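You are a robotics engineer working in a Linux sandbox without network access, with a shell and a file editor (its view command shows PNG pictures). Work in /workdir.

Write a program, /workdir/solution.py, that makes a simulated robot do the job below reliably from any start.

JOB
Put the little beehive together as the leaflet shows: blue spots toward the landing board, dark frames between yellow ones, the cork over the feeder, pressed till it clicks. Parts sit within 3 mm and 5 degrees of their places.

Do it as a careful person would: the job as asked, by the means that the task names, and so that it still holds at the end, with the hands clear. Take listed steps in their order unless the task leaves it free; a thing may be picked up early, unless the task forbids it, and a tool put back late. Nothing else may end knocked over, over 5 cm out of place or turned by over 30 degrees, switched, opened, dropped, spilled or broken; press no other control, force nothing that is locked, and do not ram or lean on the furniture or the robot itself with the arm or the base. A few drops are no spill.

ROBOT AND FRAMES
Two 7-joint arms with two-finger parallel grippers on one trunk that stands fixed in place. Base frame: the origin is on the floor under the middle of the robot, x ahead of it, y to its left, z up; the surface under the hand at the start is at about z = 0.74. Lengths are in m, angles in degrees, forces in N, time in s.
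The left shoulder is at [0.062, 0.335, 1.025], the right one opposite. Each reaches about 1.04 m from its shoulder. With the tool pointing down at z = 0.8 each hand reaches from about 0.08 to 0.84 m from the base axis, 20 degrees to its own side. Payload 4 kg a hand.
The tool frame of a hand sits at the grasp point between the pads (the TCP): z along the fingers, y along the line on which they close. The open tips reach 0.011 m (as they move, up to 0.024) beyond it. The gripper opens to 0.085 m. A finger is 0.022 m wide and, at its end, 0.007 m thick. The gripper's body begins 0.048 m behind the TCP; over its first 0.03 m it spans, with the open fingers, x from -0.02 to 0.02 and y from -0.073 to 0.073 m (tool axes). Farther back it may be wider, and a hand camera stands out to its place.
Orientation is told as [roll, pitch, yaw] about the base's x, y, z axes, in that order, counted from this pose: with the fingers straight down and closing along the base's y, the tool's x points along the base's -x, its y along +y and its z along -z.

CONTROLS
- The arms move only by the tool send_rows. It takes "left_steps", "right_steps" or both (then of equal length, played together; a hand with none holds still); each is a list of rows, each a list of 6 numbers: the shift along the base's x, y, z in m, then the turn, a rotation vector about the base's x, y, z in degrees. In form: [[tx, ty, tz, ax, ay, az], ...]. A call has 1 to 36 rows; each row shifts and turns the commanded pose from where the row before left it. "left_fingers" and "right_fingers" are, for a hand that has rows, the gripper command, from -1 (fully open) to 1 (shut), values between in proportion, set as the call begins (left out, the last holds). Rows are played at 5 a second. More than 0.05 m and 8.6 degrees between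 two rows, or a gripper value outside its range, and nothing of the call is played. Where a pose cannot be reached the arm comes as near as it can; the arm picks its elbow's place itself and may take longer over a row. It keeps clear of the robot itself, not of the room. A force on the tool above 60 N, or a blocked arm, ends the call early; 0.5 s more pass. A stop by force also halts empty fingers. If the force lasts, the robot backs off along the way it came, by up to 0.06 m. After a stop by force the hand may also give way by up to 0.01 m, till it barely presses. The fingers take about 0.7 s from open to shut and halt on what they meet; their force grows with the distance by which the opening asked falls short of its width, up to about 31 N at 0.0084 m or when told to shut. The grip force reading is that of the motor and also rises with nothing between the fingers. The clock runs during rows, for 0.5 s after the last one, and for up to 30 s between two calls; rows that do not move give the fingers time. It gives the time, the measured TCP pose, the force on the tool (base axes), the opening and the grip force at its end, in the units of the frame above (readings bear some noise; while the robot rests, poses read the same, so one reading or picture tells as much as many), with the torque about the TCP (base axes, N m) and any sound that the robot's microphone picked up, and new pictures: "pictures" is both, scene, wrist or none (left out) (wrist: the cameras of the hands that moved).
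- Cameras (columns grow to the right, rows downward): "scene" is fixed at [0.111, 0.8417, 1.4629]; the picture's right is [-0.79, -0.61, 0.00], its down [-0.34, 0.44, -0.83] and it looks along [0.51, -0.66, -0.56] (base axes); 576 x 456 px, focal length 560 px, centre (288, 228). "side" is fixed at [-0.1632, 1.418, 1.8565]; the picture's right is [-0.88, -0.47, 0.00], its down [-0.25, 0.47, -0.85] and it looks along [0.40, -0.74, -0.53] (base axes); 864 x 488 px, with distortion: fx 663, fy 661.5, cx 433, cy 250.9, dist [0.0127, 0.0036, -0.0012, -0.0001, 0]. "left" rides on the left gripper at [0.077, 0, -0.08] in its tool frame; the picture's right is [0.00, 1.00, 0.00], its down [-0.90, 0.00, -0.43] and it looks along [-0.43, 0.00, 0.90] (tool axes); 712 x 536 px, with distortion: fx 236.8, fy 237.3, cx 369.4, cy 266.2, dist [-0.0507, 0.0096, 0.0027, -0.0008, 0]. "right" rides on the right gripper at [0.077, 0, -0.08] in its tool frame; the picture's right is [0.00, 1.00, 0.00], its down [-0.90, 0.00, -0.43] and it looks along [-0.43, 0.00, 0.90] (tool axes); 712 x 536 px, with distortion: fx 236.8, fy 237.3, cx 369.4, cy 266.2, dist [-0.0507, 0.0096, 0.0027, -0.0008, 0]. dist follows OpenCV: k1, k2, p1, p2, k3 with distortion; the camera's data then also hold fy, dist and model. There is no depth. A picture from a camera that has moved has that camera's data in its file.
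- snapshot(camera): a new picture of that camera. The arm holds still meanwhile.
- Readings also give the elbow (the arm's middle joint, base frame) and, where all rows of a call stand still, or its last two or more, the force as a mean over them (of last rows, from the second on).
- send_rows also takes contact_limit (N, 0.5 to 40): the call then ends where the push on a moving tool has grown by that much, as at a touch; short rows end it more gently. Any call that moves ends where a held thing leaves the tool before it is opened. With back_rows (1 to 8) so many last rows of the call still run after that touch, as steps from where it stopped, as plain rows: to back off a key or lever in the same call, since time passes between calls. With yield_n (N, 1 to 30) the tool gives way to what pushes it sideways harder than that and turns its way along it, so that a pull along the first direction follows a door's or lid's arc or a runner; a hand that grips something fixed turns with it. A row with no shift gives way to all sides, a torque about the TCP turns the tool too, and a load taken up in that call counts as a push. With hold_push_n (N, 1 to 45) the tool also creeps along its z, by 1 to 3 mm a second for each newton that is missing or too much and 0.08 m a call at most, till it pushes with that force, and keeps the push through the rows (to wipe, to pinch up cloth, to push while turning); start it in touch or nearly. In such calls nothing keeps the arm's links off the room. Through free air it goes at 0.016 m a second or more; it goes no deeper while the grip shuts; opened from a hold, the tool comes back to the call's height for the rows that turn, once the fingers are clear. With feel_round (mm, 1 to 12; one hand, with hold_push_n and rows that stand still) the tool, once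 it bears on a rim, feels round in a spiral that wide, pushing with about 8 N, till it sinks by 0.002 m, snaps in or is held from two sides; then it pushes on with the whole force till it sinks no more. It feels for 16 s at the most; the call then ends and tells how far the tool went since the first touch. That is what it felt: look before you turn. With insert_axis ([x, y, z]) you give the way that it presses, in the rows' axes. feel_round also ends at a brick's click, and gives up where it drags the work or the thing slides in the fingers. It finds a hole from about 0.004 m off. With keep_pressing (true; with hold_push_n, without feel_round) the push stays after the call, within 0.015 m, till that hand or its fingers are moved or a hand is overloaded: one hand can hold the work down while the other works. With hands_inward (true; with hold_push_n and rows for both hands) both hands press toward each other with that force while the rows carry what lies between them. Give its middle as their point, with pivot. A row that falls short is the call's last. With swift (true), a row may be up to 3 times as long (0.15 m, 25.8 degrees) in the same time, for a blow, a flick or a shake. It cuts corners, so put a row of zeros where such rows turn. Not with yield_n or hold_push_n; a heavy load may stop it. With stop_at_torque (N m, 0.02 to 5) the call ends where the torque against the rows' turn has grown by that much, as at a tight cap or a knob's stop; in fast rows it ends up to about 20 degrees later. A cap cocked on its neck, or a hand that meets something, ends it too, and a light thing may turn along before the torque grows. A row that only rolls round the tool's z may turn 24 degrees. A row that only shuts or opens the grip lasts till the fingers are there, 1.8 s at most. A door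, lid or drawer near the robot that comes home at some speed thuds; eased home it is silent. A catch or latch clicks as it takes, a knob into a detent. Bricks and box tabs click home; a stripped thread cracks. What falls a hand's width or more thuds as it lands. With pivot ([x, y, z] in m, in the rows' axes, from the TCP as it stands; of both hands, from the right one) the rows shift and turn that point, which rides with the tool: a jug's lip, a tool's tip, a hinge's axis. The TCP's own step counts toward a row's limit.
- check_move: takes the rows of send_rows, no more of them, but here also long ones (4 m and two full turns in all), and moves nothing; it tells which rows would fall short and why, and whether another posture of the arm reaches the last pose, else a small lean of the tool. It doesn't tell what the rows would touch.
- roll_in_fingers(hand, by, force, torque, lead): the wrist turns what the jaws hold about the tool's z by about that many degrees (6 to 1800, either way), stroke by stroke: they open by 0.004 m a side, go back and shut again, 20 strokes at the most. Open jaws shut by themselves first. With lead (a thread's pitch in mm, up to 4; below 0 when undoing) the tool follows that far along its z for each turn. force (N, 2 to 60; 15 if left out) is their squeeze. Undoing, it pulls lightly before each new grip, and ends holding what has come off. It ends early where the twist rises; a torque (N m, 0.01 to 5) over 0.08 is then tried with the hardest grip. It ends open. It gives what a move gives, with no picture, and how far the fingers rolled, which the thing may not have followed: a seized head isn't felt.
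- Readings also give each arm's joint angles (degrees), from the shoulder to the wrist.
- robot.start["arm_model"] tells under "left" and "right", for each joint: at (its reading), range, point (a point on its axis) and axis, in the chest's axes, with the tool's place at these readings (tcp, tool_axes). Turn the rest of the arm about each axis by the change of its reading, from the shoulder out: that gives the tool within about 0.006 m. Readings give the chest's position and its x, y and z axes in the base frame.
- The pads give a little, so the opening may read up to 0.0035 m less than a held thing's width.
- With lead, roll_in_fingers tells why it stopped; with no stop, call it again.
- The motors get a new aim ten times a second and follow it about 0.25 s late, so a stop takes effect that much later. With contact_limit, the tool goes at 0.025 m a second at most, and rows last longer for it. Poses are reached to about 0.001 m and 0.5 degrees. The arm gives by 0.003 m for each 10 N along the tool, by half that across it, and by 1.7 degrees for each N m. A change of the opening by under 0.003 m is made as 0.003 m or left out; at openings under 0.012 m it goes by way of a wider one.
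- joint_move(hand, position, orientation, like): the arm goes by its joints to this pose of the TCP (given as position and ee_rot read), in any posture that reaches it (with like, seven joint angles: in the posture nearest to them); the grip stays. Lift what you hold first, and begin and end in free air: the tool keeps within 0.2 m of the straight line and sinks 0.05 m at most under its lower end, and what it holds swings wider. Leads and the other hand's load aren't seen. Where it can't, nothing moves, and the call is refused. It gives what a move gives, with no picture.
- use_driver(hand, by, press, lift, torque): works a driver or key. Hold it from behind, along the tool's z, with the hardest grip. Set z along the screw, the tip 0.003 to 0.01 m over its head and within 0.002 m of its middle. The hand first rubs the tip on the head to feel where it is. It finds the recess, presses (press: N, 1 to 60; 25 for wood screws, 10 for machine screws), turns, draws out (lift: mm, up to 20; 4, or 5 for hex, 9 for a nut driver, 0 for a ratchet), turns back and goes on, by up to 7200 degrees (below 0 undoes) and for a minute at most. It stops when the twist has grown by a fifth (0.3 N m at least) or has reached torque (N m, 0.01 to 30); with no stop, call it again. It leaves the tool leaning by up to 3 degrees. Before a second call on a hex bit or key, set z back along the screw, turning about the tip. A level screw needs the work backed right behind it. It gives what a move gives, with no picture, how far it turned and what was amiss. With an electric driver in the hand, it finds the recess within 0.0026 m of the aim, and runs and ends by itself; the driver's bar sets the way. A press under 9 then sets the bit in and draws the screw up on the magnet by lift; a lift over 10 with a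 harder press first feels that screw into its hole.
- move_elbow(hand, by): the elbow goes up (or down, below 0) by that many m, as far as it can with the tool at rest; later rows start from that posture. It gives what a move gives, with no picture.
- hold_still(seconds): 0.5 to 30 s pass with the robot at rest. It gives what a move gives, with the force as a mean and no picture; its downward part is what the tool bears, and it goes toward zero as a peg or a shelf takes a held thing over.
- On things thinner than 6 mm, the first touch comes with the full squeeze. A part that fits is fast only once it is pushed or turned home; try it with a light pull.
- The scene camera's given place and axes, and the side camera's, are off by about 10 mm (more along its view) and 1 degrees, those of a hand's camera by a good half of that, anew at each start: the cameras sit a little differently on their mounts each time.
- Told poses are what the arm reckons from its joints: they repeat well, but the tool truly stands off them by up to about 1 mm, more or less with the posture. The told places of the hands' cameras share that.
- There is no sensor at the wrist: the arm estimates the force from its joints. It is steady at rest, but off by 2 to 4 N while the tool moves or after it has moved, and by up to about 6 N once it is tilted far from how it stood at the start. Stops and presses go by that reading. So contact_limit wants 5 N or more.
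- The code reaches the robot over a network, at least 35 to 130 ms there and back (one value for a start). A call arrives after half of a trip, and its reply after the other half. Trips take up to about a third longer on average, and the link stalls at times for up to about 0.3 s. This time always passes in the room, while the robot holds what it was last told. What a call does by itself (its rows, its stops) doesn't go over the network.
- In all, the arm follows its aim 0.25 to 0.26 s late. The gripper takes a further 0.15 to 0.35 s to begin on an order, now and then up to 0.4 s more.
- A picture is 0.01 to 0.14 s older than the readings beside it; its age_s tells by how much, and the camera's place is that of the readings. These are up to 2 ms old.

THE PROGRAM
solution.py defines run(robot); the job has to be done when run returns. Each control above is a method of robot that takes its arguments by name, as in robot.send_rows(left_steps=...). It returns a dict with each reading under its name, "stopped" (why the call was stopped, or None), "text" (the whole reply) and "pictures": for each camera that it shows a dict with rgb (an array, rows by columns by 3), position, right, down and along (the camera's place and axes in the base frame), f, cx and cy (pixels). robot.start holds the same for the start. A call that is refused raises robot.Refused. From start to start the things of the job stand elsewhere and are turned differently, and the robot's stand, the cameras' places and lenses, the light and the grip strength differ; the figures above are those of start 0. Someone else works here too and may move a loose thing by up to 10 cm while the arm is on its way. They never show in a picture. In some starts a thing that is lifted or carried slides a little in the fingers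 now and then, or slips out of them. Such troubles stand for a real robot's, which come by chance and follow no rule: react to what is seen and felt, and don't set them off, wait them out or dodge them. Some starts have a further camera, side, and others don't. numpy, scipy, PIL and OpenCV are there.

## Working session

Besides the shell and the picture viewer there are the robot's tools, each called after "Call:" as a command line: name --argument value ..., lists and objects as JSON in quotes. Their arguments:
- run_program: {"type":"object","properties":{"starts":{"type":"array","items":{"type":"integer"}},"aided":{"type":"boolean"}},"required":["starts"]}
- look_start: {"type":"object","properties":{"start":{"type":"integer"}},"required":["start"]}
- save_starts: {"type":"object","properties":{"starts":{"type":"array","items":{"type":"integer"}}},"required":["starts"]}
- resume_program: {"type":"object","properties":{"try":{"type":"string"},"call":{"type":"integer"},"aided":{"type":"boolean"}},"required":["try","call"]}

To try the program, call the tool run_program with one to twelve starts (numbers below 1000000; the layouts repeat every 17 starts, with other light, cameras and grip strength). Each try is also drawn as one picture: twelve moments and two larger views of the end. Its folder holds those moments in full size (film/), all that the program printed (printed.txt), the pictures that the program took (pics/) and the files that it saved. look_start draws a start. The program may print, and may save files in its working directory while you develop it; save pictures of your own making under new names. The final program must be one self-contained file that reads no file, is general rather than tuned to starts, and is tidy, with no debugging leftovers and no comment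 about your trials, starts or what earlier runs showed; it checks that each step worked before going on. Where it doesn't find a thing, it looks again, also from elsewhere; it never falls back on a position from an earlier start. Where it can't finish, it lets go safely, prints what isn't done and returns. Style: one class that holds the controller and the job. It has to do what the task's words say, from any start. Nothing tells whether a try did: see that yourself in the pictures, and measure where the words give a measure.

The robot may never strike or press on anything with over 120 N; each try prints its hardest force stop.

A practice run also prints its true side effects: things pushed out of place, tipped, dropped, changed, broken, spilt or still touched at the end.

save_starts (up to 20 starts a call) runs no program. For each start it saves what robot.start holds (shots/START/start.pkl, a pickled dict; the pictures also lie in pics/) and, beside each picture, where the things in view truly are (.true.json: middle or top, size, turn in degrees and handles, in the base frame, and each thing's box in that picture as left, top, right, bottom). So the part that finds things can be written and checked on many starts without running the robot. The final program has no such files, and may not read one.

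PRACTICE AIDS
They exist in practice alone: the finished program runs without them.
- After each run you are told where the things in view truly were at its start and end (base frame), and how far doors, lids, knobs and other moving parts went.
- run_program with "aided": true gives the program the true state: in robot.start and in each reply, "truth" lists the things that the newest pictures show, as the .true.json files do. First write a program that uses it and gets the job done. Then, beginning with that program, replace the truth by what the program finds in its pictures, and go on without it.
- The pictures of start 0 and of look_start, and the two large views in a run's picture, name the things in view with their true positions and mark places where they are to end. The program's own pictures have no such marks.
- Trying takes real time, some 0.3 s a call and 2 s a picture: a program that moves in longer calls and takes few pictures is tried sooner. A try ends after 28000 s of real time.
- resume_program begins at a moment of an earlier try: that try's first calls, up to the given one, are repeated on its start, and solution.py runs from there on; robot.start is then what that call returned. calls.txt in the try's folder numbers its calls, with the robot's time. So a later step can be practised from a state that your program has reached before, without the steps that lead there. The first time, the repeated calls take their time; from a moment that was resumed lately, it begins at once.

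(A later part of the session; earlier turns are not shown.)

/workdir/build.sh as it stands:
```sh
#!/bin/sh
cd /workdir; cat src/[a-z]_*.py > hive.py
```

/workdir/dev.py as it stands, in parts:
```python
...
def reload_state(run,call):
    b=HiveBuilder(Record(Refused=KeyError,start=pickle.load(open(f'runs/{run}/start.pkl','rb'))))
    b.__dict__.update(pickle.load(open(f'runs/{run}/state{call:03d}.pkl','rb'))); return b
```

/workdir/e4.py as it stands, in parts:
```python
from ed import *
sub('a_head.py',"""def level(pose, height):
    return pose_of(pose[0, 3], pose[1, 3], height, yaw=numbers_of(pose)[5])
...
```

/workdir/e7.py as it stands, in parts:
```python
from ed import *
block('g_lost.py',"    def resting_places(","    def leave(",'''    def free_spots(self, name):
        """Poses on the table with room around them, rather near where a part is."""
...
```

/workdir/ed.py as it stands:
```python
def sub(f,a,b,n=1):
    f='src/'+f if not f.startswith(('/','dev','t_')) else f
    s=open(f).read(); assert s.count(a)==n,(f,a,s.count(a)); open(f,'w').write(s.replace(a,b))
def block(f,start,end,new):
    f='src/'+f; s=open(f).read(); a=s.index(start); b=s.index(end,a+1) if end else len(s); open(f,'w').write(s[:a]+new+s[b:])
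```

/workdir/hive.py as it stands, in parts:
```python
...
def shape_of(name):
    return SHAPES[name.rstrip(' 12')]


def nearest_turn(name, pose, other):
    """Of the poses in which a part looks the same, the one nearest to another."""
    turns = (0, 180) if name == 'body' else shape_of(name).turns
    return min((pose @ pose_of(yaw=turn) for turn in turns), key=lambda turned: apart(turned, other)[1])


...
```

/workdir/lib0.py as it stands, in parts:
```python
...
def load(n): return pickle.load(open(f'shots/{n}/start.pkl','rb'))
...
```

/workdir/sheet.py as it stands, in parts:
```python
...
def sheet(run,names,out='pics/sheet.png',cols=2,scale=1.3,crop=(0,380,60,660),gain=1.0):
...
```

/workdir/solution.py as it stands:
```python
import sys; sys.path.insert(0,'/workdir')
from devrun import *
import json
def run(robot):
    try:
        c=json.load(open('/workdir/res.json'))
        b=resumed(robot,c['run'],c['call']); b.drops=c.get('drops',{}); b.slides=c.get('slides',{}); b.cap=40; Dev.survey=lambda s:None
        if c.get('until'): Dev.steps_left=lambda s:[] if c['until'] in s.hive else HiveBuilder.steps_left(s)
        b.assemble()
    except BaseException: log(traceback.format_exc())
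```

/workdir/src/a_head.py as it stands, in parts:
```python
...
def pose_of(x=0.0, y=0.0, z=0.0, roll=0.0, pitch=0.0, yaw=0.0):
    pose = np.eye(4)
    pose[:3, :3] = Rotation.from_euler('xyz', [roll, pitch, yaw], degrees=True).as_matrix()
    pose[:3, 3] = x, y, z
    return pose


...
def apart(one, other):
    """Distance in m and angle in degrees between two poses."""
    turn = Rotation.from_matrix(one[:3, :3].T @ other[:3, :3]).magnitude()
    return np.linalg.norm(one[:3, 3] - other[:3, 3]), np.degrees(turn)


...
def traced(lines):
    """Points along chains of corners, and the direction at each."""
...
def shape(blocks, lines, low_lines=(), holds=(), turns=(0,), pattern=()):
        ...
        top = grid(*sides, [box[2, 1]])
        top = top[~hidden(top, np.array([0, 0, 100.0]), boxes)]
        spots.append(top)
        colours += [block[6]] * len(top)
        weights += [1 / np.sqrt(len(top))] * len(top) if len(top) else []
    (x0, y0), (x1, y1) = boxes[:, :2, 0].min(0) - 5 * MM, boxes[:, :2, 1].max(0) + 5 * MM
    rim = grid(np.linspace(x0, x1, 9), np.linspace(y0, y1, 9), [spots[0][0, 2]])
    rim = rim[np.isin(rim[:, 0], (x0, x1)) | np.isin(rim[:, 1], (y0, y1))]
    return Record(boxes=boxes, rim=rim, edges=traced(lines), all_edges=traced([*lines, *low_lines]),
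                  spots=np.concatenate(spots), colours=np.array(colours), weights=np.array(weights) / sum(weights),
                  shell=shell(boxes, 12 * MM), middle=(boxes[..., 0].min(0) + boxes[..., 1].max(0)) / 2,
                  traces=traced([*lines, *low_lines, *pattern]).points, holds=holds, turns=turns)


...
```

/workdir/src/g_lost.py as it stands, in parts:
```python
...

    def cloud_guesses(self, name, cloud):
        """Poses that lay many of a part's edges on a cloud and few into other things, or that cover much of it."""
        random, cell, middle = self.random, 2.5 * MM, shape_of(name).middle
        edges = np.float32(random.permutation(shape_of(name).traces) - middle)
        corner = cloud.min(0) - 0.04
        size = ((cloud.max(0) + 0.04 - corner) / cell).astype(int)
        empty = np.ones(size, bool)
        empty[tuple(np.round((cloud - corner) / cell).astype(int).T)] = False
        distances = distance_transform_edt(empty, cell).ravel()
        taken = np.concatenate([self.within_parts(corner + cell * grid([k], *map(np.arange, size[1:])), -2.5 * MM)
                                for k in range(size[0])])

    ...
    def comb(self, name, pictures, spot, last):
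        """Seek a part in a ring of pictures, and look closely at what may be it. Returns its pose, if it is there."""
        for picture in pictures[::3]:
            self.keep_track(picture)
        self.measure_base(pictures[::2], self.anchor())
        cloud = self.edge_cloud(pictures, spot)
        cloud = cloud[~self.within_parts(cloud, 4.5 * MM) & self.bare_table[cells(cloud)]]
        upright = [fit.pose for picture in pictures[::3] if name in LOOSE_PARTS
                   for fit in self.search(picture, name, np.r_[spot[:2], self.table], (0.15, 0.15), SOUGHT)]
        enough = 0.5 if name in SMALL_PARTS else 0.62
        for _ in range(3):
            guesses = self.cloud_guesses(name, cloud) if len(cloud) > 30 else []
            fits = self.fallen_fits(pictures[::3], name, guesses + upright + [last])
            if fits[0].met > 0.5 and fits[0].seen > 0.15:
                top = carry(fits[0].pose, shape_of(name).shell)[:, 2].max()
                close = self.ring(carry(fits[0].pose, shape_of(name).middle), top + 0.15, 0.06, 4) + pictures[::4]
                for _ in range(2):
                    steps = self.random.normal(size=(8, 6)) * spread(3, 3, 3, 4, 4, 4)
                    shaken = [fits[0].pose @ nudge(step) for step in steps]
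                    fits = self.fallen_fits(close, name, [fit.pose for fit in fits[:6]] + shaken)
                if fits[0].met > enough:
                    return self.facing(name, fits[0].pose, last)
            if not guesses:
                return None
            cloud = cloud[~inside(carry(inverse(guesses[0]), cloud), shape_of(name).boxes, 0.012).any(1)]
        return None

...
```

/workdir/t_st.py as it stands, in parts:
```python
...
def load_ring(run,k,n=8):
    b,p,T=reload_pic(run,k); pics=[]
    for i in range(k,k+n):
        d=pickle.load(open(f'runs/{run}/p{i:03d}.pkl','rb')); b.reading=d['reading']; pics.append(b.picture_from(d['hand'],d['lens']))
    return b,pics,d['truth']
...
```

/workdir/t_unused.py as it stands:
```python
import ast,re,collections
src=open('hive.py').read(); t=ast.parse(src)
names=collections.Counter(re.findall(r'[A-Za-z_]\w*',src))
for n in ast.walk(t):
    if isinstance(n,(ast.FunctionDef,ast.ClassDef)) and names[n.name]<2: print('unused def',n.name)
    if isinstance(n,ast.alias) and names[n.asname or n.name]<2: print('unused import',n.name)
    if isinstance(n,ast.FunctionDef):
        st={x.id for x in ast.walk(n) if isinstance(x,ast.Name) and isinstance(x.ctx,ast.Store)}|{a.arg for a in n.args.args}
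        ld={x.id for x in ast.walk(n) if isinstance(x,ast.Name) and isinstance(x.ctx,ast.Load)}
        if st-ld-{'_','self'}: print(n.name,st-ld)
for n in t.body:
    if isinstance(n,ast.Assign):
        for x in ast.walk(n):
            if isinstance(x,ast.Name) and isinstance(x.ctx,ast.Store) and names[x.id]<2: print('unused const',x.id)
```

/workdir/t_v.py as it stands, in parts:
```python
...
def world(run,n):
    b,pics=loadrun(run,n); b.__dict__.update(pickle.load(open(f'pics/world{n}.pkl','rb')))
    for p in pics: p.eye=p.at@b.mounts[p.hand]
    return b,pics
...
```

View /workdir/pics/sheet.png

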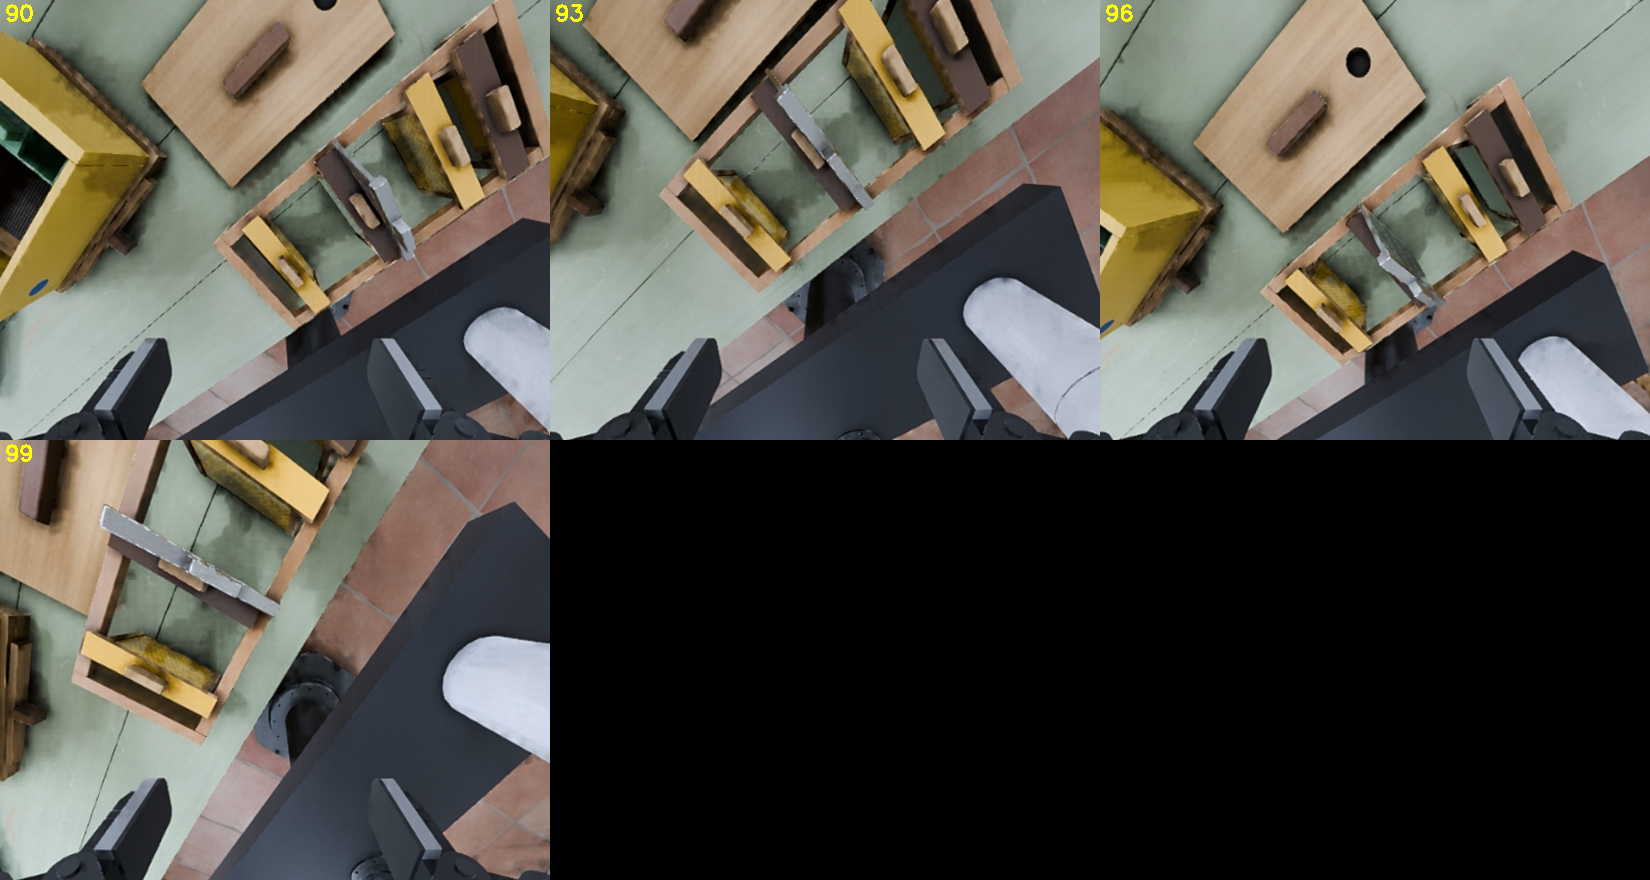

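```bash
cd /workdir && python - <<'E'
from ed import *
sub('a_head.py',"""                  traces=traced([*lines, *low_lines, *pattern]).points, holds=holds, turns=turns)""","""                  traces=[traced([*lines, *low_lines, *extra]).points for extra in [()] + [pattern] * bool(pattern)],
                  holds=holds, turns=turns)""")
sub('a_head.py',"""traces=[traced([*lines, *low_lines, *extra]).points for extra in [()] + [pattern] * bool(pattern)],
                  holds=holds""","""traces=[traced(trace).points for trace in traces], holds=holds""")
sub('a_head.py',"""    return Record(boxes=boxes, rim=rim,""","""    traces = [[*lines, *low_lines]] + ([[*lines, *low_lines, *pattern]] if pattern else [])
    return Record(boxes=boxes, rim=rim,""")
sub('g_lost.py',"def cloud_guesses(self, name, cloud):","def cloud_guesses(self, name, trace, cloud):")
sub('g_lost.py',"Poses that lay many of a part's edges on a cloud and few into other things, or that cover much of it.","Poses that lay much of a part's trace on a cloud and little into other things, or that cover much of it.")
sub('g_lost.py',"random.permutation(shape_of(name).traces)","random.permutation(trace)")
sub('g_lost.py',"""            guesses = self.cloud_guesses(name, cloud) if len(cloud) > 30 else []
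""","""            traces = shape_of(name).traces if len(cloud) > 30 else []
            guesses = [guess for trace in traces for guess in self.cloud_guesses(name, trace, cloud)]
""")
E
./build.sh; awk 'length>120' src/*.py
cat > t_edge5.py <<'E'
from t_st import load_ring
from dev import *
import sys
name='excluder'
W=reload_state('043_start60',98)
F=pose_of(.3755,.199,.7448,8,-87.5,-25); S=pose_of(.4178,.2031,.7966,84.5,.4,-1.8); R=pose_of(.3551,-.2614,.8508,34.3,-3.6,-89.4)
for run,k,spot,P,close in (('033_start53',90,(.4096,-.2502,.8381),R,98),('045_start60',33,(.4397,.1999,.87),F,101),('045_start60',41,(.604,.04,.87),F,49),('045_start60',61,(.54,.184,.87),F,69),('045_start60',93,(.404,.2,.8158),F,77),('043_start60',41,(.54,.176,.87),S,0)):
    out=[]
    for seed in (int(sys.argv[1]),int(sys.argv[1])+2):
        b,pics,T=load_ring(run,k); b.poses.pop(name,None)
        b.bare_table=W.bare_table if '60' in run else pickle.load(open(f'runs/{run}/world.pkl','rb'))['bare_table']
        cl=load_ring(run,close,4)[1] if close else pics[1::2]; b.ring=lambda *a:list(cl); b.random=np.random.default_rng(seed)
        Q=b.comb(name,pics,np.array(spot),pose_of(*spot[:2],1.0))
        out.append('-' if Q is None else '%.0fmm %.0fdeg'%(apart(P,nearest_turn(name,Q,P))[0]*1e3,apart(P,nearest_turn(name,Q,P))[1]))
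    print(run,k,out,flush=True)
E
export OMP_NUM_THREADS=1 OPENBLAS_NUM_THREADS=1; (timeout 560 python t_edge5.py 0 > o2.txt 2>&1 &  timeout 560 python t_edge5.py 1 > o3.txt 2>&1; wait); sort o2.txt o3.txt
```

```text
033_start53 90 ['-', '0mm 0deg']
033_start53 90 ['0mm 0deg', '0mm 0deg']
043_start60 41 ['0mm 0deg', '0mm 0deg']
043_start60 41 ['0mm 0deg', '0mm 0deg']
045_start60 33 ['2mm 0deg', '2mm 1deg']
045_start60 33 ['2mm 0deg', '2mm 2deg']
045_start60 41 ['-', '2mm 3deg']
045_start60 41 ['2mm 4deg', '2mm 2deg']
045_start60 61 ['-', '1mm 0deg']
045_start60 61 ['1mm 0deg', '1mm 0deg']
045_start60 93 ['1mm 0deg', '1mm 1deg']
045_start60 93 ['2mm 1deg', '1mm 1deg']
```

```bash
cd /workdir && python t_unused.py; head -20 t_fake.py | cut -c1-200; export OMP_NUM_THREADS=1 OPENBLAS_NUM_THREADS=1; (timeout 550 python t_fake.py 0 1 2 3 > o2.txt 2>&1 &  timeout 550 python t_fake.py 4 5 6 7 > o3.txt 2>&1; wait); cat o2.txt o3.txt | cut -c1-200 | tail -30
```

```text
unused def run
colour_guesses {'score'}
from t_lay import *
import time,sys,traceback
from devrun import nums
class Fake(HiveBuilder):
    dist=0; calls=0; worst=0; verbose=False
    def __init__(s,b):
        s.__dict__.update(b.__dict__); s.reading=dict(s.reading); s.events=[]
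        for h in HANDS: s.setp(h,pose_of(0.36,(1 if h=='left' else -1)*0.56,1.1,yaw=180+(1 if h=='left' else -1)*37))
    def setp(s,h,P):
        n=numbers_of(P); s.reading[h+'_position']=n[:3]; s.reading[h+'_ee_rot']=n[3:]; s.aims[h]=P
    def send(s,hand,rows,gap=None,aim=None,**o):
        s.calls+=1; s.dist+=len(rows)*.2+.5
        if gap is not None: s.reading[hand+'_finger_gap']=gap if gap>0 else getattr(s,'w',0)
        if aim is not None:
            s.setp(hand,aim); st=strain(hand,aim)[0]
            if st>s.worst: s.worst=st
            if np.isinf(st): s.events.append('unreach '+hand+nums(aim))
        if s.load and s.load.hand==hand: s.poses[s.load.name]=s.hand_pose(hand)@s.load.grip
        s.heard='snap'
    def reach_for(s,name,h,g):
0 ok t458 cpu28 worst3.6 fl:l0 sl:r0 bo:r14 fe:r0 ex:r0 ho:l0 ho:r0 br:l0 br:r0 co:r0 co:r0 ro:l0
1 ok t419 cpu37 worst2.1 sl:r14 bo:l0 fe:l0 ex:l0 ho:l0 ho:l0 br:l0 br:l0 co:l0 co:l14 ro:l0
2 ok t462 cpu30 worst0.9 fl:l0 sl:r0 bo:r0 fe:r0 ex:r0 ho:l0 ho:r0 br:l0 br:r0 co:r0 co:r0 ro:l0
3 ok t509 cpu37 worst1.4 sl:r0 co:r14 fl:l0 sl:r0 bo:l0 fe:l0 ex:l0 ho:l0 ho:l14 br:l0 br:r14 co:r14 co:r27 ro:l0
4 ok t423 cpu34 worst4.7 sl:r0 bo:l0 fe:l0 ex:l0 ho:l0 ho:l0 br:l0 br:l0 co:l0 co:l0 ro:l0
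5 ok t436 cpu28 worst2.3 sl:r0 bo:l0 fe:l0 ex:r0 ho:l0 ho:r0 br:l0 br:r0 co:r0 co:r0 ro:l0
6 ok t444 cpu28 worst1.3 fl:l0 sl:r14 bo:l0 fe:l14 ex:l0 ho:l0 ho:l0 br:l0 br:l14 co:r27 co:r14 ro:l0
7 ok t410 cpu32 worst0.9 sl:r0 bo:l0 fe:l0 ex:l0 ho:l0 ho:l0 br:l0 br:l0 co:l0 co:l0 ro:l0
```

```bash
cd /workdir && cp -r src src_bak7 && cp hive.py solution.py && python -c "import ast;ast.parse(open('solution.py').read())"
```

```text
(no output)
```

Call:
run_program --starts '[62,63,64,65,66,67]'

```text
start 62: the program ran to its end; ended at 620 s after 255 calls; force stops 0; side effects: none; picture: runs/046_start62/film.png
truly, at the start (base frame, m): hive floor middle [0.639, -0.012, 0.756], turned -89.0 degrees; floor slide middle [0.445, 0.031, 0.752], turned 0.0 degrees; hive body middle [0.445, 0.254, 0.791], turned 113.0 degrees; honey frame middle [0.42, -0.167, 0.793], turned -90.0 degrees; brood frame middle [0.42, -0.252, 0.793], turned -90.0 degrees; brood frame middle [0.42, -0.377, 0.793], turned -90.0 degrees; honey frame middle [0.42, -0.335, 0.793], turned -90.0 degrees; queen excluder middle [0.42, -0.293, 0.794], turned -90.0 degrees; hive feeder middle [0.42, -0.209, 0.794], turned -90.0 degrees; inner cover middle [0.733, -0.245, 0.755], turned -180.0 degrees; hive roof middle [0.655, 0.328, 0.778], turned 82.0 degrees; feed cork middle [0.675, -0.408, 0.752], turned 117.0 degrees
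truly, at the end (base frame, m): hive floor middle [0.642, -0.011, 0.756], turned -90.0 degrees; floor slide middle [0.618, -0.03, 0.757], turned -90.0 degrees; hive body middle [0.641, -0.029, 0.818], turned -90.0 degrees; honey frame middle [0.641, 0.045, 0.818], turned -90.0 degrees; brood frame middle [0.642, 0.013, 0.818], turned -90.0 degrees; brood frame middle [0.641, -0.019, 0.818], turned -90.0 degrees; honey frame middle [0.642, -0.051, 0.818], turned -90.0 degrees; queen excluder middle [0.641, -0.075, 0.819], turned -90.0 degrees; hive feeder middle [0.642, -0.101, 0.819], turned -90.0 degrees; inner cover middle [0.642, -0.028, 0.879], turned -90.0 degrees; hive roof middle [0.642, -0.029, 0.9], turned 90.0 degrees; feed cork middle [0.642, -0.1, 0.882], turned 106.0 degrees

start 63: the program ran to its end; ended at 645 s after 266 calls; force stops 0; side effects: none; picture: runs/046_start63/film.png
truly, at the start (base frame, m): hive floor middle [0.605, 0.141, 0.756], turned -93.0 degrees; floor slide middle [0.374, 0.083, 0.752], turned -67.0 degrees; hive body middle [0.413, 0.324, 0.791], turned 93.0 degrees; honey frame middle [0.37, -0.067, 0.793], turned -90.0 degrees; brood frame middle [0.37, -0.152, 0.793], turned -90.0 degrees; brood frame middle [0.37, -0.277, 0.793], turned -90.0 degrees; honey frame middle [0.37, -0.235, 0.793], turned -90.0 degrees; queen excluder middle [0.37, -0.193, 0.794], turned -90.0 degrees; hive feeder middle [0.37, -0.109, 0.794], turned -90.0 degrees; inner cover middle [0.61, -0.161, 0.755], turned -18.0 degrees; hive roof middle [0.594, 0.427, 0.778], turned 96.0 degrees; feed cork middle [0.558, -0.351, 0.752], turned 127.0 degrees
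truly, at the end (base frame, m): hive floor middle [0.606, 0.125, 0.756], turned -94.0 degrees; floor slide middle [0.58, 0.108, 0.757], turned -94.0 degrees; hive body middle [0.605, 0.108, 0.818], turned -94.0 degrees; honey frame middle [0.604, 0.086, 0.818], turned -94.0 degrees; brood frame middle [0.607, 0.149, 0.818], turned -94.0 degrees; brood frame middle [0.604, 0.117, 0.818], turned -94.0 degrees; honey frame middle [0.608, 0.181, 0.818], turned -94.0 degrees; queen excluder middle [0.602, 0.061, 0.819], turned -94.0 degrees; hive feeder middle [0.6, 0.036, 0.819], turned -93.0 degrees; inner cover middle [0.605, 0.107, 0.879], turned -93.0 degrees; hive roof middle [0.605, 0.107, 0.9], turned 87.0 degrees

start 64: the program ran to its end; ended at 733 s after 316 calls; force stops 0; side effects: none; picture: runs/046_start64/film.png
truly, at the start (base frame, m): hive floor middle [0.661, 0.097, 0.756], turned -74.0 degrees; floor slide middle [0.416, 0.092, 0.752], turned -11.0 degrees; hive body middle [0.443, 0.388, 0.791], turned 32.0 degrees; honey frame middle [0.42, -0.117, 0.793], turned -90.0 degrees; brood frame middle [0.42, -0.202, 0.793], turned -90.0 degrees; brood frame middle [0.42, -0.327, 0.793], turned -90.0 degrees; honey frame middle [0.42, -0.285, 0.793], turned -90.0 degrees; queen excluder middle [0.42, -0.243, 0.794], turned -90.0 degrees; hive feeder middle [0.42, -0.159, 0.794], turned -90.0 degrees; inner cover middle [0.731, -0.199, 0.755], turned -4.0 degrees; hive roof middle [0.68, 0.443, 0.778], turned -100.0 degrees; feed cork middle [0.562, -0.276, 0.752], turned 111.0 degrees
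truly, at the end (base frame, m): hive floor middle [0.623, 0.14, 0.756], turned -79.0 degrees; floor slide middle [0.603, 0.118, 0.757], turned -79.0 degrees; hive body middle [0.627, 0.122, 0.818], turned -79.0 degrees; honey frame middle [0.614, 0.194, 0.818], turned -79.0 degrees; brood frame middle [0.62, 0.163, 0.818], turned -79.0 degrees; brood frame middle [0.625, 0.131, 0.818], turned 100.0 degrees; honey frame middle [0.632, 0.1, 0.818], turned -79.0 degrees; queen excluder middle [0.636, 0.076, 0.819], turned -79.0 degrees; hive feeder middle [0.641, 0.051, 0.819], turned -79.0 degrees; inner cover middle [0.627, 0.122, 0.879], turned -80.0 degrees; hive roof middle [0.628, 0.123, 0.9], turned -79.0 degrees; feed cork middle [0.64, 0.051, 0.882], turned 111.0 degrees

start 65: the program ran to its end; ended at 598 s after 251 calls; force stops 0; side effects: none; picture: runs/046_start65/film.png
truly, at the start (base frame, m): hive floor middle [0.633, 0.159, 0.756], turned -93.0 degrees; floor slide middle [0.454, 0.143, 0.752], turned -93.0 degrees; hive body middle [0.437, 0.366, 0.791], turned 95.0 degrees; honey frame middle [0.42, -0.017, 0.793], turned -90.0 degrees; brood frame middle [0.42, -0.102, 0.793], turned -90.0 degrees; brood frame middle [0.42, -0.227, 0.793], turned -90.0 degrees; honey frame middle [0.42, -0.185, 0.793], turned -90.0 degrees; queen excluder middle [0.42, -0.143, 0.794], turned -90.0 degrees; hive feeder middle [0.42, -0.059, 0.794], turned -90.0 degrees; inner cover middle [0.647, -0.113, 0.755], turned -69.0 degrees; hive roof middle [0.653, 0.462, 0.778], turned -68.0 degrees; feed cork middle [0.511, -0.26, 0.752], turned 174.0 degrees
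truly, at the end (base frame, m): hive floor middle [0.636, 0.161, 0.756], turned -93.0 degrees; floor slide middle [0.61, 0.144, 0.757], turned -93.0 degrees; hive body middle [0.635, 0.143, 0.818], turned -93.0 degrees; honey frame middle [0.633, 0.121, 0.818], turned -93.0 degrees; brood frame middle [0.635, 0.153, 0.818], turned -93.0 degrees; brood frame middle [0.637, 0.185, 0.818], turned -93.0 degrees; honey frame middle [0.638, 0.217, 0.818], turned -93.0 degrees; queen excluder middle [0.633, 0.096, 0.819], turned -93.0 degrees; hive feeder middle [0.631, 0.071, 0.819], turned -93.0 degrees; inner cover middle [0.635, 0.142, 0.879], turned -93.0 degrees; hive roof middle [0.635, 0.143, 0.9], turned -93.0 degrees; feed cork middle [0.631, 0.07, 0.882], turned 100.0 degrees

start 66: the program ran to its end; ended at 701 s after 284 calls; force stops 0; side effects: none; picture: runs/046_start66/film.png
truly, at the start (base frame, m): hive floor middle [0.606, 0.024, 0.756], turned -70.0 degrees; floor slide middle [0.361, 0.068, 0.752], turned -19.0 degrees; hive body middle [0.416, 0.317, 0.791], turned -79.0 degrees; honey frame middle [0.37, -0.117, 0.793], turned -90.0 degrees; brood frame middle [0.37, -0.202, 0.793], turned -90.0 degrees; brood frame middle [0.37, -0.327, 0.793], turned -90.0 degrees; honey frame middle [0.37, -0.285, 0.793], turned -90.0 degrees; queen excluder middle [0.37, -0.243, 0.794], turned -90.0 degrees; hive feeder middle [0.37, -0.159, 0.794], turned -90.0 degrees; inner cover middle [0.614, -0.238, 0.755], turned 2.0 degrees; hive roof middle [0.604, 0.358, 0.778], turned -92.0 degrees; feed cork middle [0.534, -0.408, 0.752], turned -82.0 degrees
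truly, at the end (base frame, m): hive floor middle [0.626, 0.038, 0.756], turned -92.0 degrees; floor slide middle [0.601, 0.021, 0.757], turned -92.0 degrees; hive body middle [0.625, 0.02, 0.818], turned -92.0 degrees; honey frame middle [0.625, -0.001, 0.818], turned -92.0 degrees; brood frame middle [0.626, 0.03, 0.818], turned -92.0 degrees; brood frame middle [0.625, 0.062, 0.818], turned 88.0 degrees; honey frame middle [0.627, 0.094, 0.818], turned -92.0 degrees; queen excluder middle [0.624, -0.025, 0.819], turned -92.0 degrees; hive feeder middle [0.623, -0.052, 0.819], turned -92.0 degrees; inner cover middle [0.625, 0.02, 0.879], turned -92.0 degrees; hive roof middle [0.626, 0.019, 0.9], turned -92.0 degrees

start 67: the program ran to its end; ended at 733 s after 332 calls; force stops 0; side effects: none; picture: runs/046_start67/film.png
truly, at the start (base frame, m): hive floor middle [0.672, 0.175, 0.756], turned 2.0 degrees; floor slide middle [0.368, 0.184, 0.752], turned 141.0 degrees; hive body middle [0.348, 0.462, 0.791], turned 91.0 degrees; honey frame middle [0.37, 0.033, 0.793], turned -90.0 degrees; brood frame middle [0.37, -0.052, 0.793], turned -90.0 degrees; brood frame middle [0.37, -0.177, 0.793], turned -90.0 degrees; honey frame middle [0.37, -0.135, 0.793], turned -90.0 degrees; queen excluder middle [0.37, -0.093, 0.794], turned -90.0 degrees; hive feeder middle [0.37, -0.009, 0.794], turned -90.0 degrees; inner cover middle [0.696, -0.045, 0.755], turned 57.0 degrees; hive roof middle [0.55, 0.452, 0.778], turned 110.0 degrees; feed cork middle [0.524, -0.106, 0.752], turned -108.0 degrees; leaflet middle [0.818, 0.517, 0.873], turned -96.0 degrees
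truly, at the end (base frame, m): hive floor middle [0.617, 0.216, 0.756], turned 0.0 degrees; floor slide middle [0.636, 0.192, 0.757], turned 0.0 degrees; hive body middle [0.636, 0.216, 0.818], turned 0.0 degrees; honey frame middle [0.658, 0.216, 0.818], turned 180.0 degrees; brood frame middle [0.626, 0.216, 0.818], turned 180.0 degrees; brood frame middle [0.593, 0.217, 0.818], turned 180.0 degrees; honey frame middle [0.562, 0.217, 0.818], turned 180.0 degrees; queen excluder middle [0.682, 0.215, 0.819], turned 180.0 degrees; hive feeder middle [0.708, 0.216, 0.819], turned 0.0 degrees; inner cover middle [0.635, 0.215, 0.879], turned -1.0 degrees; hive roof middle [0.635, 0.216, 0.9], turned 179.0 degrees; feed cork middle [0.707, 0.215, 0.882], turned -97.0 degrees; copper boiler middle [0.41, -0.84, 0.775], turned -90.0 degrees; copper column middle [0.55, -0.785, 0.765], turned -90.0 degrees
```

```bash
cd /workdir && cat sh2.py; for s in 62 63 64 65 66 67; do echo "== $s: $(cat runs/046_start$s/printed.txt | tr '\n' ';')"; done; ls runs/046_start63/pics/*.png | tail -9; ls runs/046_start66/pics/*.png | tail -9
```

```text
import cv2,numpy as np,sys,glob
run=sys.argv[1]; ims=[]
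for n in sys.argv[2:]:
    f=glob.glob(f'runs/{run}/pics/{int(n):03d}_*.png')[0]; im=cv2.imread(f)[0:400,120:620]; im=cv2.resize(im,None,fx=1.1,fy=1.1,interpolation=cv2.INTER_CUBIC)
    cv2.putText(im,n,(5,20),0,0.7,(0,255,255),2); ims.append(im)
while len(ims)%3: ims.append(ims[0]*0)
cv2.imwrite('pics/sheet.png',np.vstack([np.hstack(ims[i:i+3]) for i in range(0,len(ims),3)]))
== 62: 
== 63: 
== 64: 
== 65: 
== 66: 
== 67: 
runs/046_start63/pics/269_right.png
runs/046_start63/pics/279_right.png
runs/046_start63/pics/281_right.png
runs/046_start63/pics/285_left.png
runs/046_start63/pics/289_left.png
runs/046_start63/pics/292_left.png
runs/046_start63/pics/294_left.png
runs/046_start63/pics/302_left.png
runs/046_start63/pics/304_left.png
runs/046_start66/pics/301_left.png
runs/046_start66/pics/303_left.png
runs/046_start66/pics/305_left.png
runs/046_start66/pics/307_left.png
runs/046_start66/pics/311_left.png
runs/046_start66/pics/315_left.png
runs/046_start66/pics/317_left.png
runs/046_start66/pics/323_left.png
runs/046_start66/pics/325_left.png
```

View /workdir/runs/046_start63/film.png

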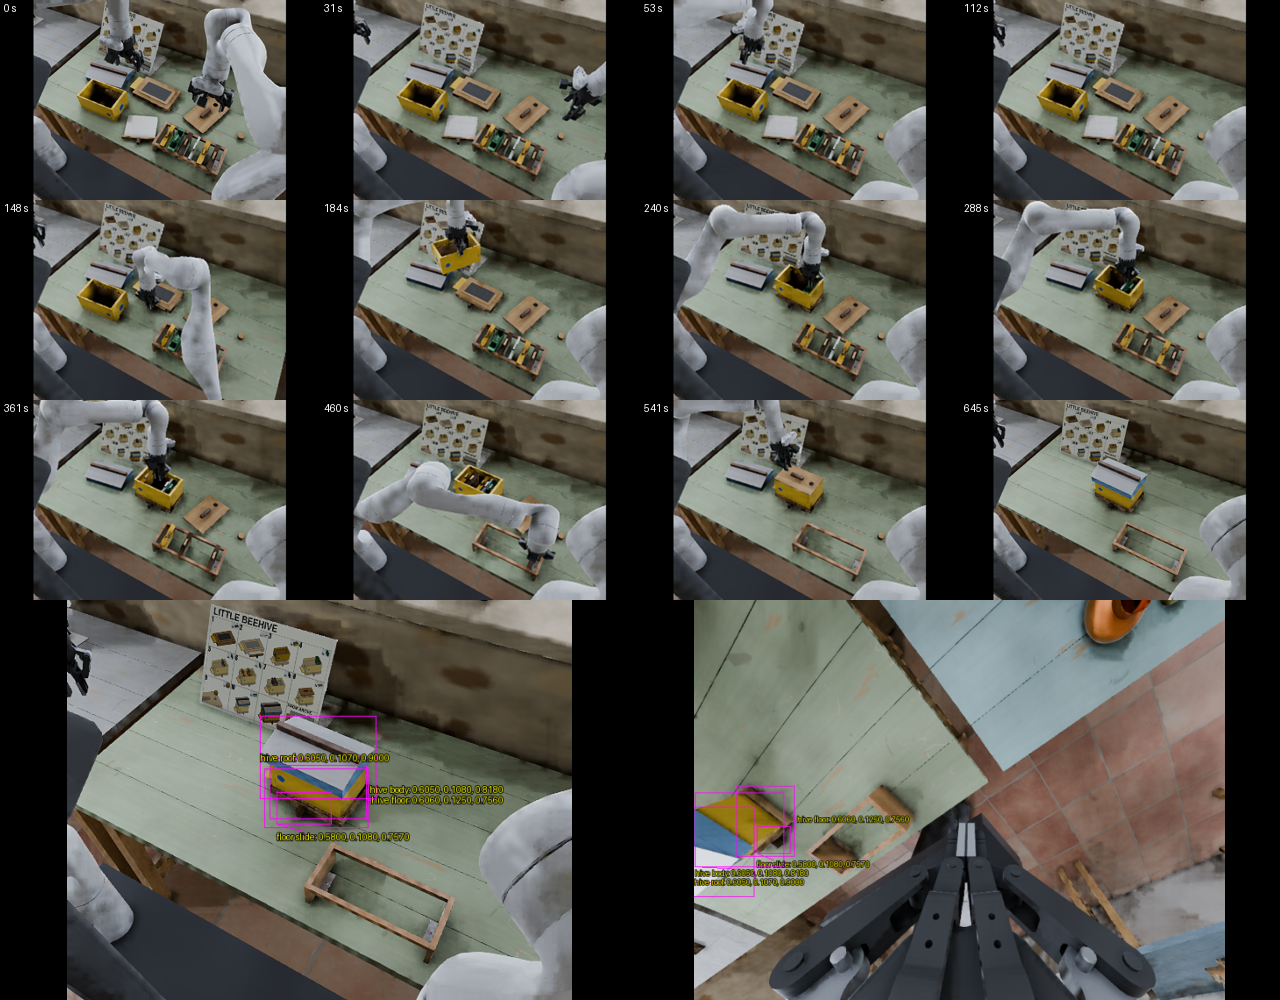

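```bash
cd /workdir && cat > sh4.py <<'E'
import cv2,numpy as np,sys,glob
ims=[]
for a in sys.argv[1:]:
    run,n=a.split(':'); f=glob.glob(f'runs/*{run}/pics/{int(n):03d}_*.png')[-1]; im=cv2.imread(f)[0:400,120:620]
    im=np.ascontiguousarray(im); cv2.putText(im,a,(5,20),0,0.7,(0,255,255),2); ims.append(im)
while len(ims)%3: ims.append(ims[0]*0)
cv2.imwrite('pics/sheet.png',np.vstack([np.hstack(ims[i:i+3]) for i in range(0,len(ims),3)]))
E
python sh4.py 46_start63:279 46_start63:281 46_start63:292 46_start66:301 46_start66:303 46_start66:315
```

```text
(no output)
```

View /workdir/pics/sheet.png

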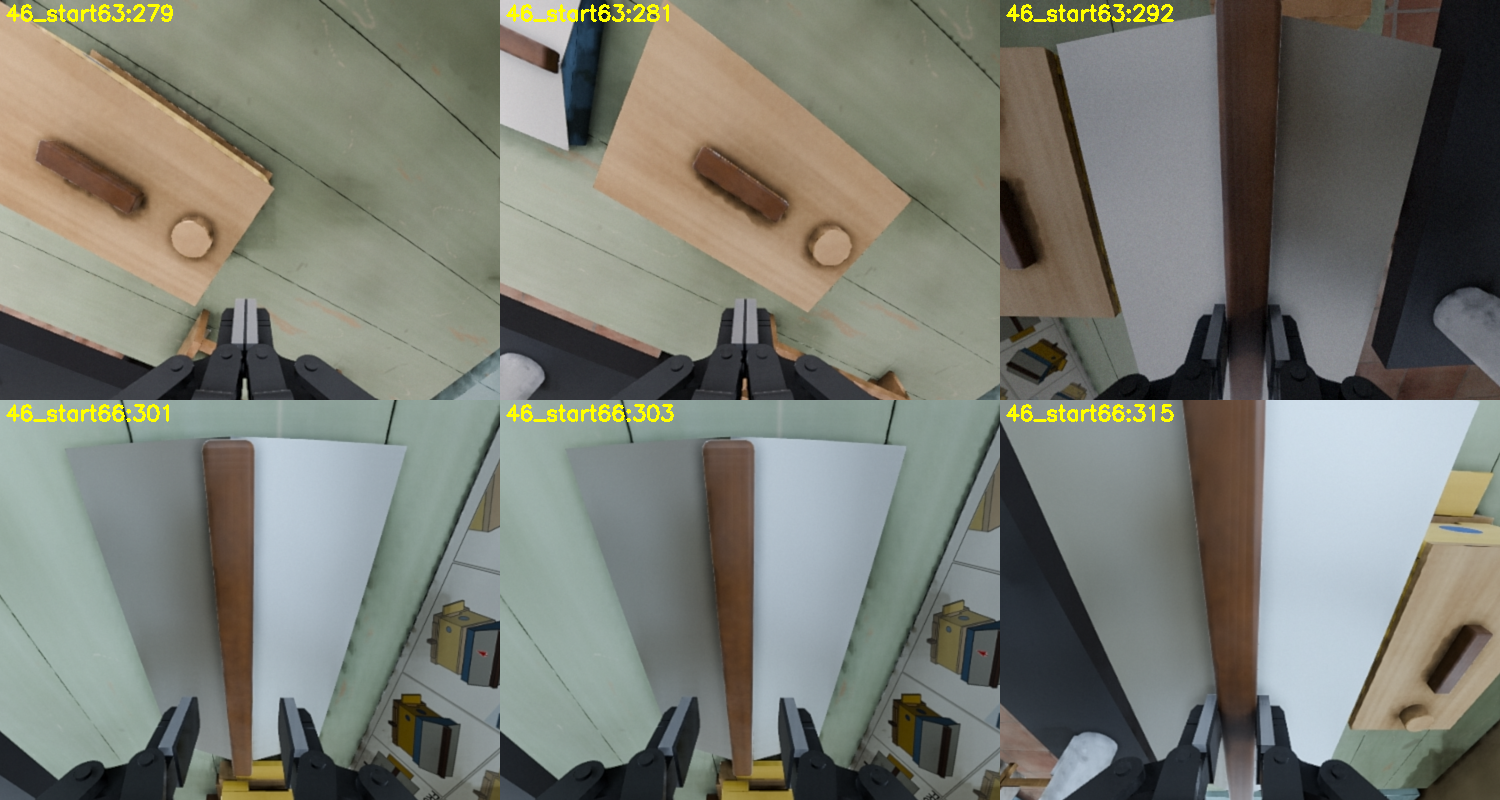

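Call:
run_program --starts '[68,69,70,71,72,73]'

```text
start 68: the program ran to its end; ended at 657 s after 271 calls; force stops 0; side effects: none; picture: runs/047_start68/film.png
truly, at the start (base frame, m): hive floor middle [0.611, 0.016, 0.756], turned -90.0 degrees; floor slide middle [0.435, 0.046, 0.752], turned -95.0 degrees; hive body middle [0.409, 0.293, 0.791], turned -95.0 degrees; honey frame middle [0.42, -0.117, 0.793], turned -90.0 degrees; brood frame middle [0.42, -0.202, 0.793], turned -90.0 degrees; brood frame middle [0.42, -0.327, 0.793], turned -90.0 degrees; honey frame middle [0.42, -0.285, 0.793], turned -90.0 degrees; queen excluder middle [0.42, -0.243, 0.794], turned -90.0 degrees; hive feeder middle [0.42, -0.159, 0.794], turned -90.0 degrees; inner cover middle [0.676, -0.206, 0.755], turned 7.0 degrees; hive roof middle [0.613, 0.35, 0.778], turned 102.0 degrees; feed cork middle [0.564, -0.398, 0.752], turned -110.0 degrees
truly, at the end (base frame, m): hive floor middle [0.617, 0.037, 0.756], turned -90.0 degrees; floor slide middle [0.593, 0.019, 0.757], turned -90.0 degrees; hive body middle [0.617, 0.019, 0.818], turned -90.0 degrees; honey frame middle [0.617, 0.093, 0.818], turned -90.0 degrees; brood frame middle [0.618, 0.061, 0.818], turned -90.0 degrees; brood frame middle [0.618, 0.03, 0.818], turned -90.0 degrees; honey frame middle [0.617, -0.003, 0.818], turned -90.0 degrees; queen excluder middle [0.618, -0.027, 0.819], turned -90.0 degrees; hive feeder middle [0.617, -0.053, 0.819], turned -90.0 degrees; inner cover middle [0.618, 0.019, 0.879], turned -90.0 degrees; hive roof middle [0.618, 0.019, 0.9], turned 90.0 degrees; feed cork middle [0.617, -0.053, 0.882], turned -122.0 degrees

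start 69: the program ran to its end; ended at 663 s after 269 calls; force stops 0; side effects: none; picture: runs/047_start69/film.png
truly, at the start (base frame, m): hive floor middle [0.597, 0.245, 0.756], turned -88.0 degrees; floor slide middle [0.376, 0.237, 0.752], turned -83.0 degrees; hive body middle [0.387, 0.495, 0.791], turned 123.0 degrees; honey frame middle [0.37, 0.033, 0.793], turned -90.0 degrees; brood frame middle [0.37, -0.052, 0.793], turned -90.0 degrees; brood frame middle [0.37, -0.177, 0.793], turned -90.0 degrees; honey frame middle [0.37, -0.135, 0.793], turned -90.0 degrees; queen excluder middle [0.37, -0.093, 0.794], turned -90.0 degrees; hive feeder middle [0.37, -0.009, 0.794], turned -90.0 degrees; inner cover middle [0.597, -0.026, 0.755], turned -66.0 degrees; hive roof middle [0.618, 0.546, 0.778], turned 102.0 degrees; feed cork middle [0.546, -0.199, 0.752], turned -64.0 degrees; leaflet middle [0.842, 0.461, 0.873], turned -89.0 degrees
truly, at the end (base frame, m): hive floor middle [0.601, 0.246, 0.756], turned -89.0 degrees; floor slide middle [0.577, 0.228, 0.757], turned -88.0 degrees; hive body middle [0.601, 0.229, 0.818], turned -89.0 degrees; honey frame middle [0.602, 0.206, 0.818], turned -89.0 degrees; brood frame middle [0.601, 0.238, 0.818], turned -89.0 degrees; brood frame middle [0.599, 0.27, 0.818], turned -89.0 degrees; honey frame middle [0.598, 0.302, 0.818], turned -89.0 degrees; queen excluder middle [0.601, 0.182, 0.819], turned -89.0 degrees; hive feeder middle [0.602, 0.156, 0.819], turned -89.0 degrees; inner cover middle [0.601, 0.229, 0.879], turned -89.0 degrees; hive roof middle [0.6, 0.23, 0.9], turned 91.0 degrees; feed cork middle [0.602, 0.157, 0.882], turned -73.0 degrees; copper boiler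 middle [0.41, -0.84, 0.775], turned -90.0 degrees; copper column middle [0.55, -0.785, 0.765], turned -90.0 degrees

start 70: the program ran to its end; ended at 697 s after 288 calls; force stops 0; side effects: none; picture: runs/047_start70/film.png
truly, at the start (base frame, m): hive floor middle [0.592, 0.008, 0.756], turned -80.0 degrees; floor slide middle [0.34, -0.01, 0.752], turned -154.0 degrees; hive body middle [0.375, 0.274, 0.791], turned -73.0 degrees; honey frame middle [0.37, -0.167, 0.793], turned -90.0 degrees; brood frame middle [0.37, -0.252, 0.793], turned -90.0 degrees; brood frame middle [0.37, -0.377, 0.793], turned -90.0 degrees; honey frame middle [0.37, -0.335, 0.793], turned -90.0 degrees; queen excluder middle [0.37, -0.293, 0.794], turned -90.0 degrees; hive feeder middle [0.37, -0.209, 0.794], turned -90.0 degrees; inner cover middle [0.528, -0.266, 0.755], turned -89.0 degrees; hive roof middle [0.603, 0.32, 0.778], turned 112.0 degrees; feed cork middle [0.533, -0.471, 0.752], turned 98.0 degrees
truly, at the end (base frame, m): hive floor middle [0.6, 0.003, 0.756], turned -88.0 degrees; floor slide middle [0.577, -0.016, 0.757], turned -88.0 degrees; hive body middle [0.601, -0.015, 0.818], turned -88.0 degrees; honey frame middle [0.598, 0.058, 0.818], turned -88.0 degrees; brood frame middle [0.6, -0.006, 0.818], turned -88.0 degrees; brood frame middle [0.6, 0.027, 0.818], turned -88.0 degrees; honey frame middle [0.601, -0.037, 0.818], turned -88.0 degrees; queen excluder middle [0.603, -0.062, 0.819], turned -88.0 degrees; hive feeder middle [0.603, -0.088, 0.819], turned -88.0 degrees; inner cover middle [0.602, -0.015, 0.879], turned -88.0 degrees; hive roof middle [0.602, -0.015, 0.9], turned 92.0 degrees; feed cork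 middle [0.604, -0.087, 0.882], turned 111.0 degrees
the roof is not where it was

start 71: the program ran to its end; ended at 724 s after 299 calls; force stops 0; side effects: none; picture: runs/047_start71/film.png
truly, at the start (base frame, m): hive floor middle [0.677, 0.083, 0.756], turned 4.0 degrees; floor slide middle [0.422, 0.097, 0.752], turned -85.0 degrees; hive body middle [0.422, 0.408, 0.791], turned -94.0 degrees; honey frame middle [0.42, -0.067, 0.793], turned -90.0 degrees; brood frame middle [0.42, -0.152, 0.793], turned -90.0 degrees; brood frame middle [0.42, -0.277, 0.793], turned -90.0 degrees; honey frame middle [0.42, -0.235, 0.793], turned -90.0 degrees; queen excluder middle [0.42, -0.193, 0.794], turned -90.0 degrees; hive feeder middle [0.42, -0.109, 0.794], turned -90.0 degrees; inner cover middle [0.696, -0.123, 0.755], turned 29.0 degrees; hive roof middle [0.648, 0.32, 0.778], turned -86.0 degrees; feed cork middle [0.534, -0.295, 0.752], turned -50.0 degrees
truly, at the end (base frame, m): hive floor middle [0.567, 0.095, 0.756], turned 3.0 degrees; floor slide middle [0.586, 0.072, 0.757], turned 3.0 degrees; hive body middle [0.585, 0.097, 0.818], turned 3.0 degrees; honey frame middle [0.606, 0.099, 0.818], turned -178.0 degrees; brood frame middle [0.543, 0.095, 0.818], turned -177.0 degrees; brood frame middle [0.574, 0.097, 0.818], turned -177.0 degrees; honey frame middle [0.511, 0.092, 0.818], turned 3.0 degrees; queen excluder middle [0.631, 0.1, 0.819], turned -177.0 degrees; hive feeder middle [0.656, 0.1, 0.819], turned -177.0 degrees; inner cover middle [0.585, 0.096, 0.879], turned 3.0 degrees; hive roof middle [0.584, 0.096, 0.9], turned 3.0 degrees; feed cork middle [0.656, 0.1, 0.882], turned -97.0 degrees

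start 72: the program ran to its end; ended at 1238 s after 561 calls; force stops 0; side effects: none; picture: runs/047_start72/film.png
truly, at the start (base frame, m): hive floor middle [0.587, 0.219, 0.756], turned -89.0 degrees; floor slide middle [0.34, 0.211, 0.752], turned 118.0 degrees; hive body middle [0.381, 0.459, 0.791], turned -95.0 degrees; honey frame middle [0.37, 0.033, 0.793], turned -90.0 degrees; brood frame middle [0.37, -0.052, 0.793], turned -90.0 degrees; brood frame middle [0.37, -0.177, 0.793], turned -90.0 degrees; honey frame middle [0.37, -0.135, 0.793], turned -90.0 degrees; queen excluder middle [0.37, -0.093, 0.794], turned -90.0 degrees; hive feeder middle [0.37, -0.009, 0.794], turned -90.0 degrees; inner cover middle [0.528, -0.069, 0.755], turned 90.0 degrees; hive roof middle [0.592, 0.525, 0.778], turned -64.0 degrees; feed cork middle [0.465, -0.221, 0.752], turned -97.0 degrees
truly, at the end (base frame, m): hive floor middle [0.688, 0.235, 0.756], turned -86.0 degrees; floor slide middle [0.665, 0.216, 0.757], turned -86.0 degrees; hive body middle [0.69, 0.217, 0.818], turned -86.0 degrees; honey frame middle [0.691, 0.194, 0.818], turned -86.0 degrees; brood frame middle [0.689, 0.227, 0.818], turned -86.0 degrees; brood frame middle [0.688, 0.258, 0.818], turned -86.0 degrees; honey frame middle [0.685, 0.29, 0.818], turned -86.0 degrees; queen excluder middle [0.693, 0.17, 0.819], turned -86.0 degrees; hive feeder middle [0.695, 0.145, 0.819], turned -86.0 degrees; inner cover middle [0.69, 0.216, 0.879], turned -86.0 degrees; hive roof middle [0.69, 0.216, 0.9], turned -86.0 degrees; feed cork middle [0.695, 0.145, 0.882], turned -105.0 degrees; copper boiler middle [0.41, -0.84, 0.775], turned -90.0 degrees; copper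 column middle [0.55, -0.785, 0.765], turned -90.0 degrees
the slide is not in its place
the excluder left the fingers
the excluder left the fingers
the brood frame 2 left the fingers
the brood frame 2 left the fingers
the roof left the fingers
the roof left the fingers

start 73: the program ran to its end; ended at 768 s after 351 calls; force stops 0; side effects: none; picture: runs/047_start73/film.png
truly, at the start (base frame, m): hive floor middle [0.578, 0.083, 0.756], turned -94.0 degrees; floor slide middle [0.383, 0.06, 0.752], turned -85.0 degrees; hive body middle [0.384, 0.36, 0.791], turned -116.0 degrees; honey frame middle [0.37, -0.117, 0.793], turned -90.0 degrees; brood frame middle [0.37, -0.202, 0.793], turned -90.0 degrees; brood frame middle [0.37, -0.327, 0.793], turned -90.0 degrees; honey frame middle [0.37, -0.285, 0.793], turned -90.0 degrees; queen excluder middle [0.37, -0.243, 0.794], turned -90.0 degrees; hive feeder middle [0.37, -0.159, 0.794], turned -90.0 degrees; inner cover middle [0.622, -0.181, 0.755], turned -94.0 degrees; hive roof middle [0.608, 0.384, 0.778], turned 80.0 degrees; feed cork middle [0.626, -0.39, 0.752], turned -121.0 degrees; leaflet middle [0.837, 0.4, 0.873], turned -84.0 degrees
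truly, at the end (base frame, m): hive floor middle [0.58, 0.083, 0.756], turned -94.0 degrees; floor slide middle [0.554, 0.067, 0.757], turned -94.0 degrees; hive body middle [0.578, 0.065, 0.818], turned -94.0 degrees; honey frame middle [0.584, 0.139, 0.818], turned -94.0 degrees; brood frame middle [0.582, 0.108, 0.818], turned -94.0 degrees; brood frame middle [0.579, 0.075, 0.818], turned -94.0 degrees; honey frame middle [0.577, 0.044, 0.818], turned -93.0 degrees; queen excluder middle [0.576, 0.019, 0.819], turned -94.0 degrees; hive feeder middle [0.575, -0.007, 0.819], turned -94.0 degrees; inner cover middle [0.579, 0.066, 0.879], turned -93.0 degrees; hive roof middle [0.579, 0.066, 0.9], turned 87.0 degrees; feed cork middle [0.574, -0.006, 0.882], turned -128.0 degrees
the cover left the fingers
```

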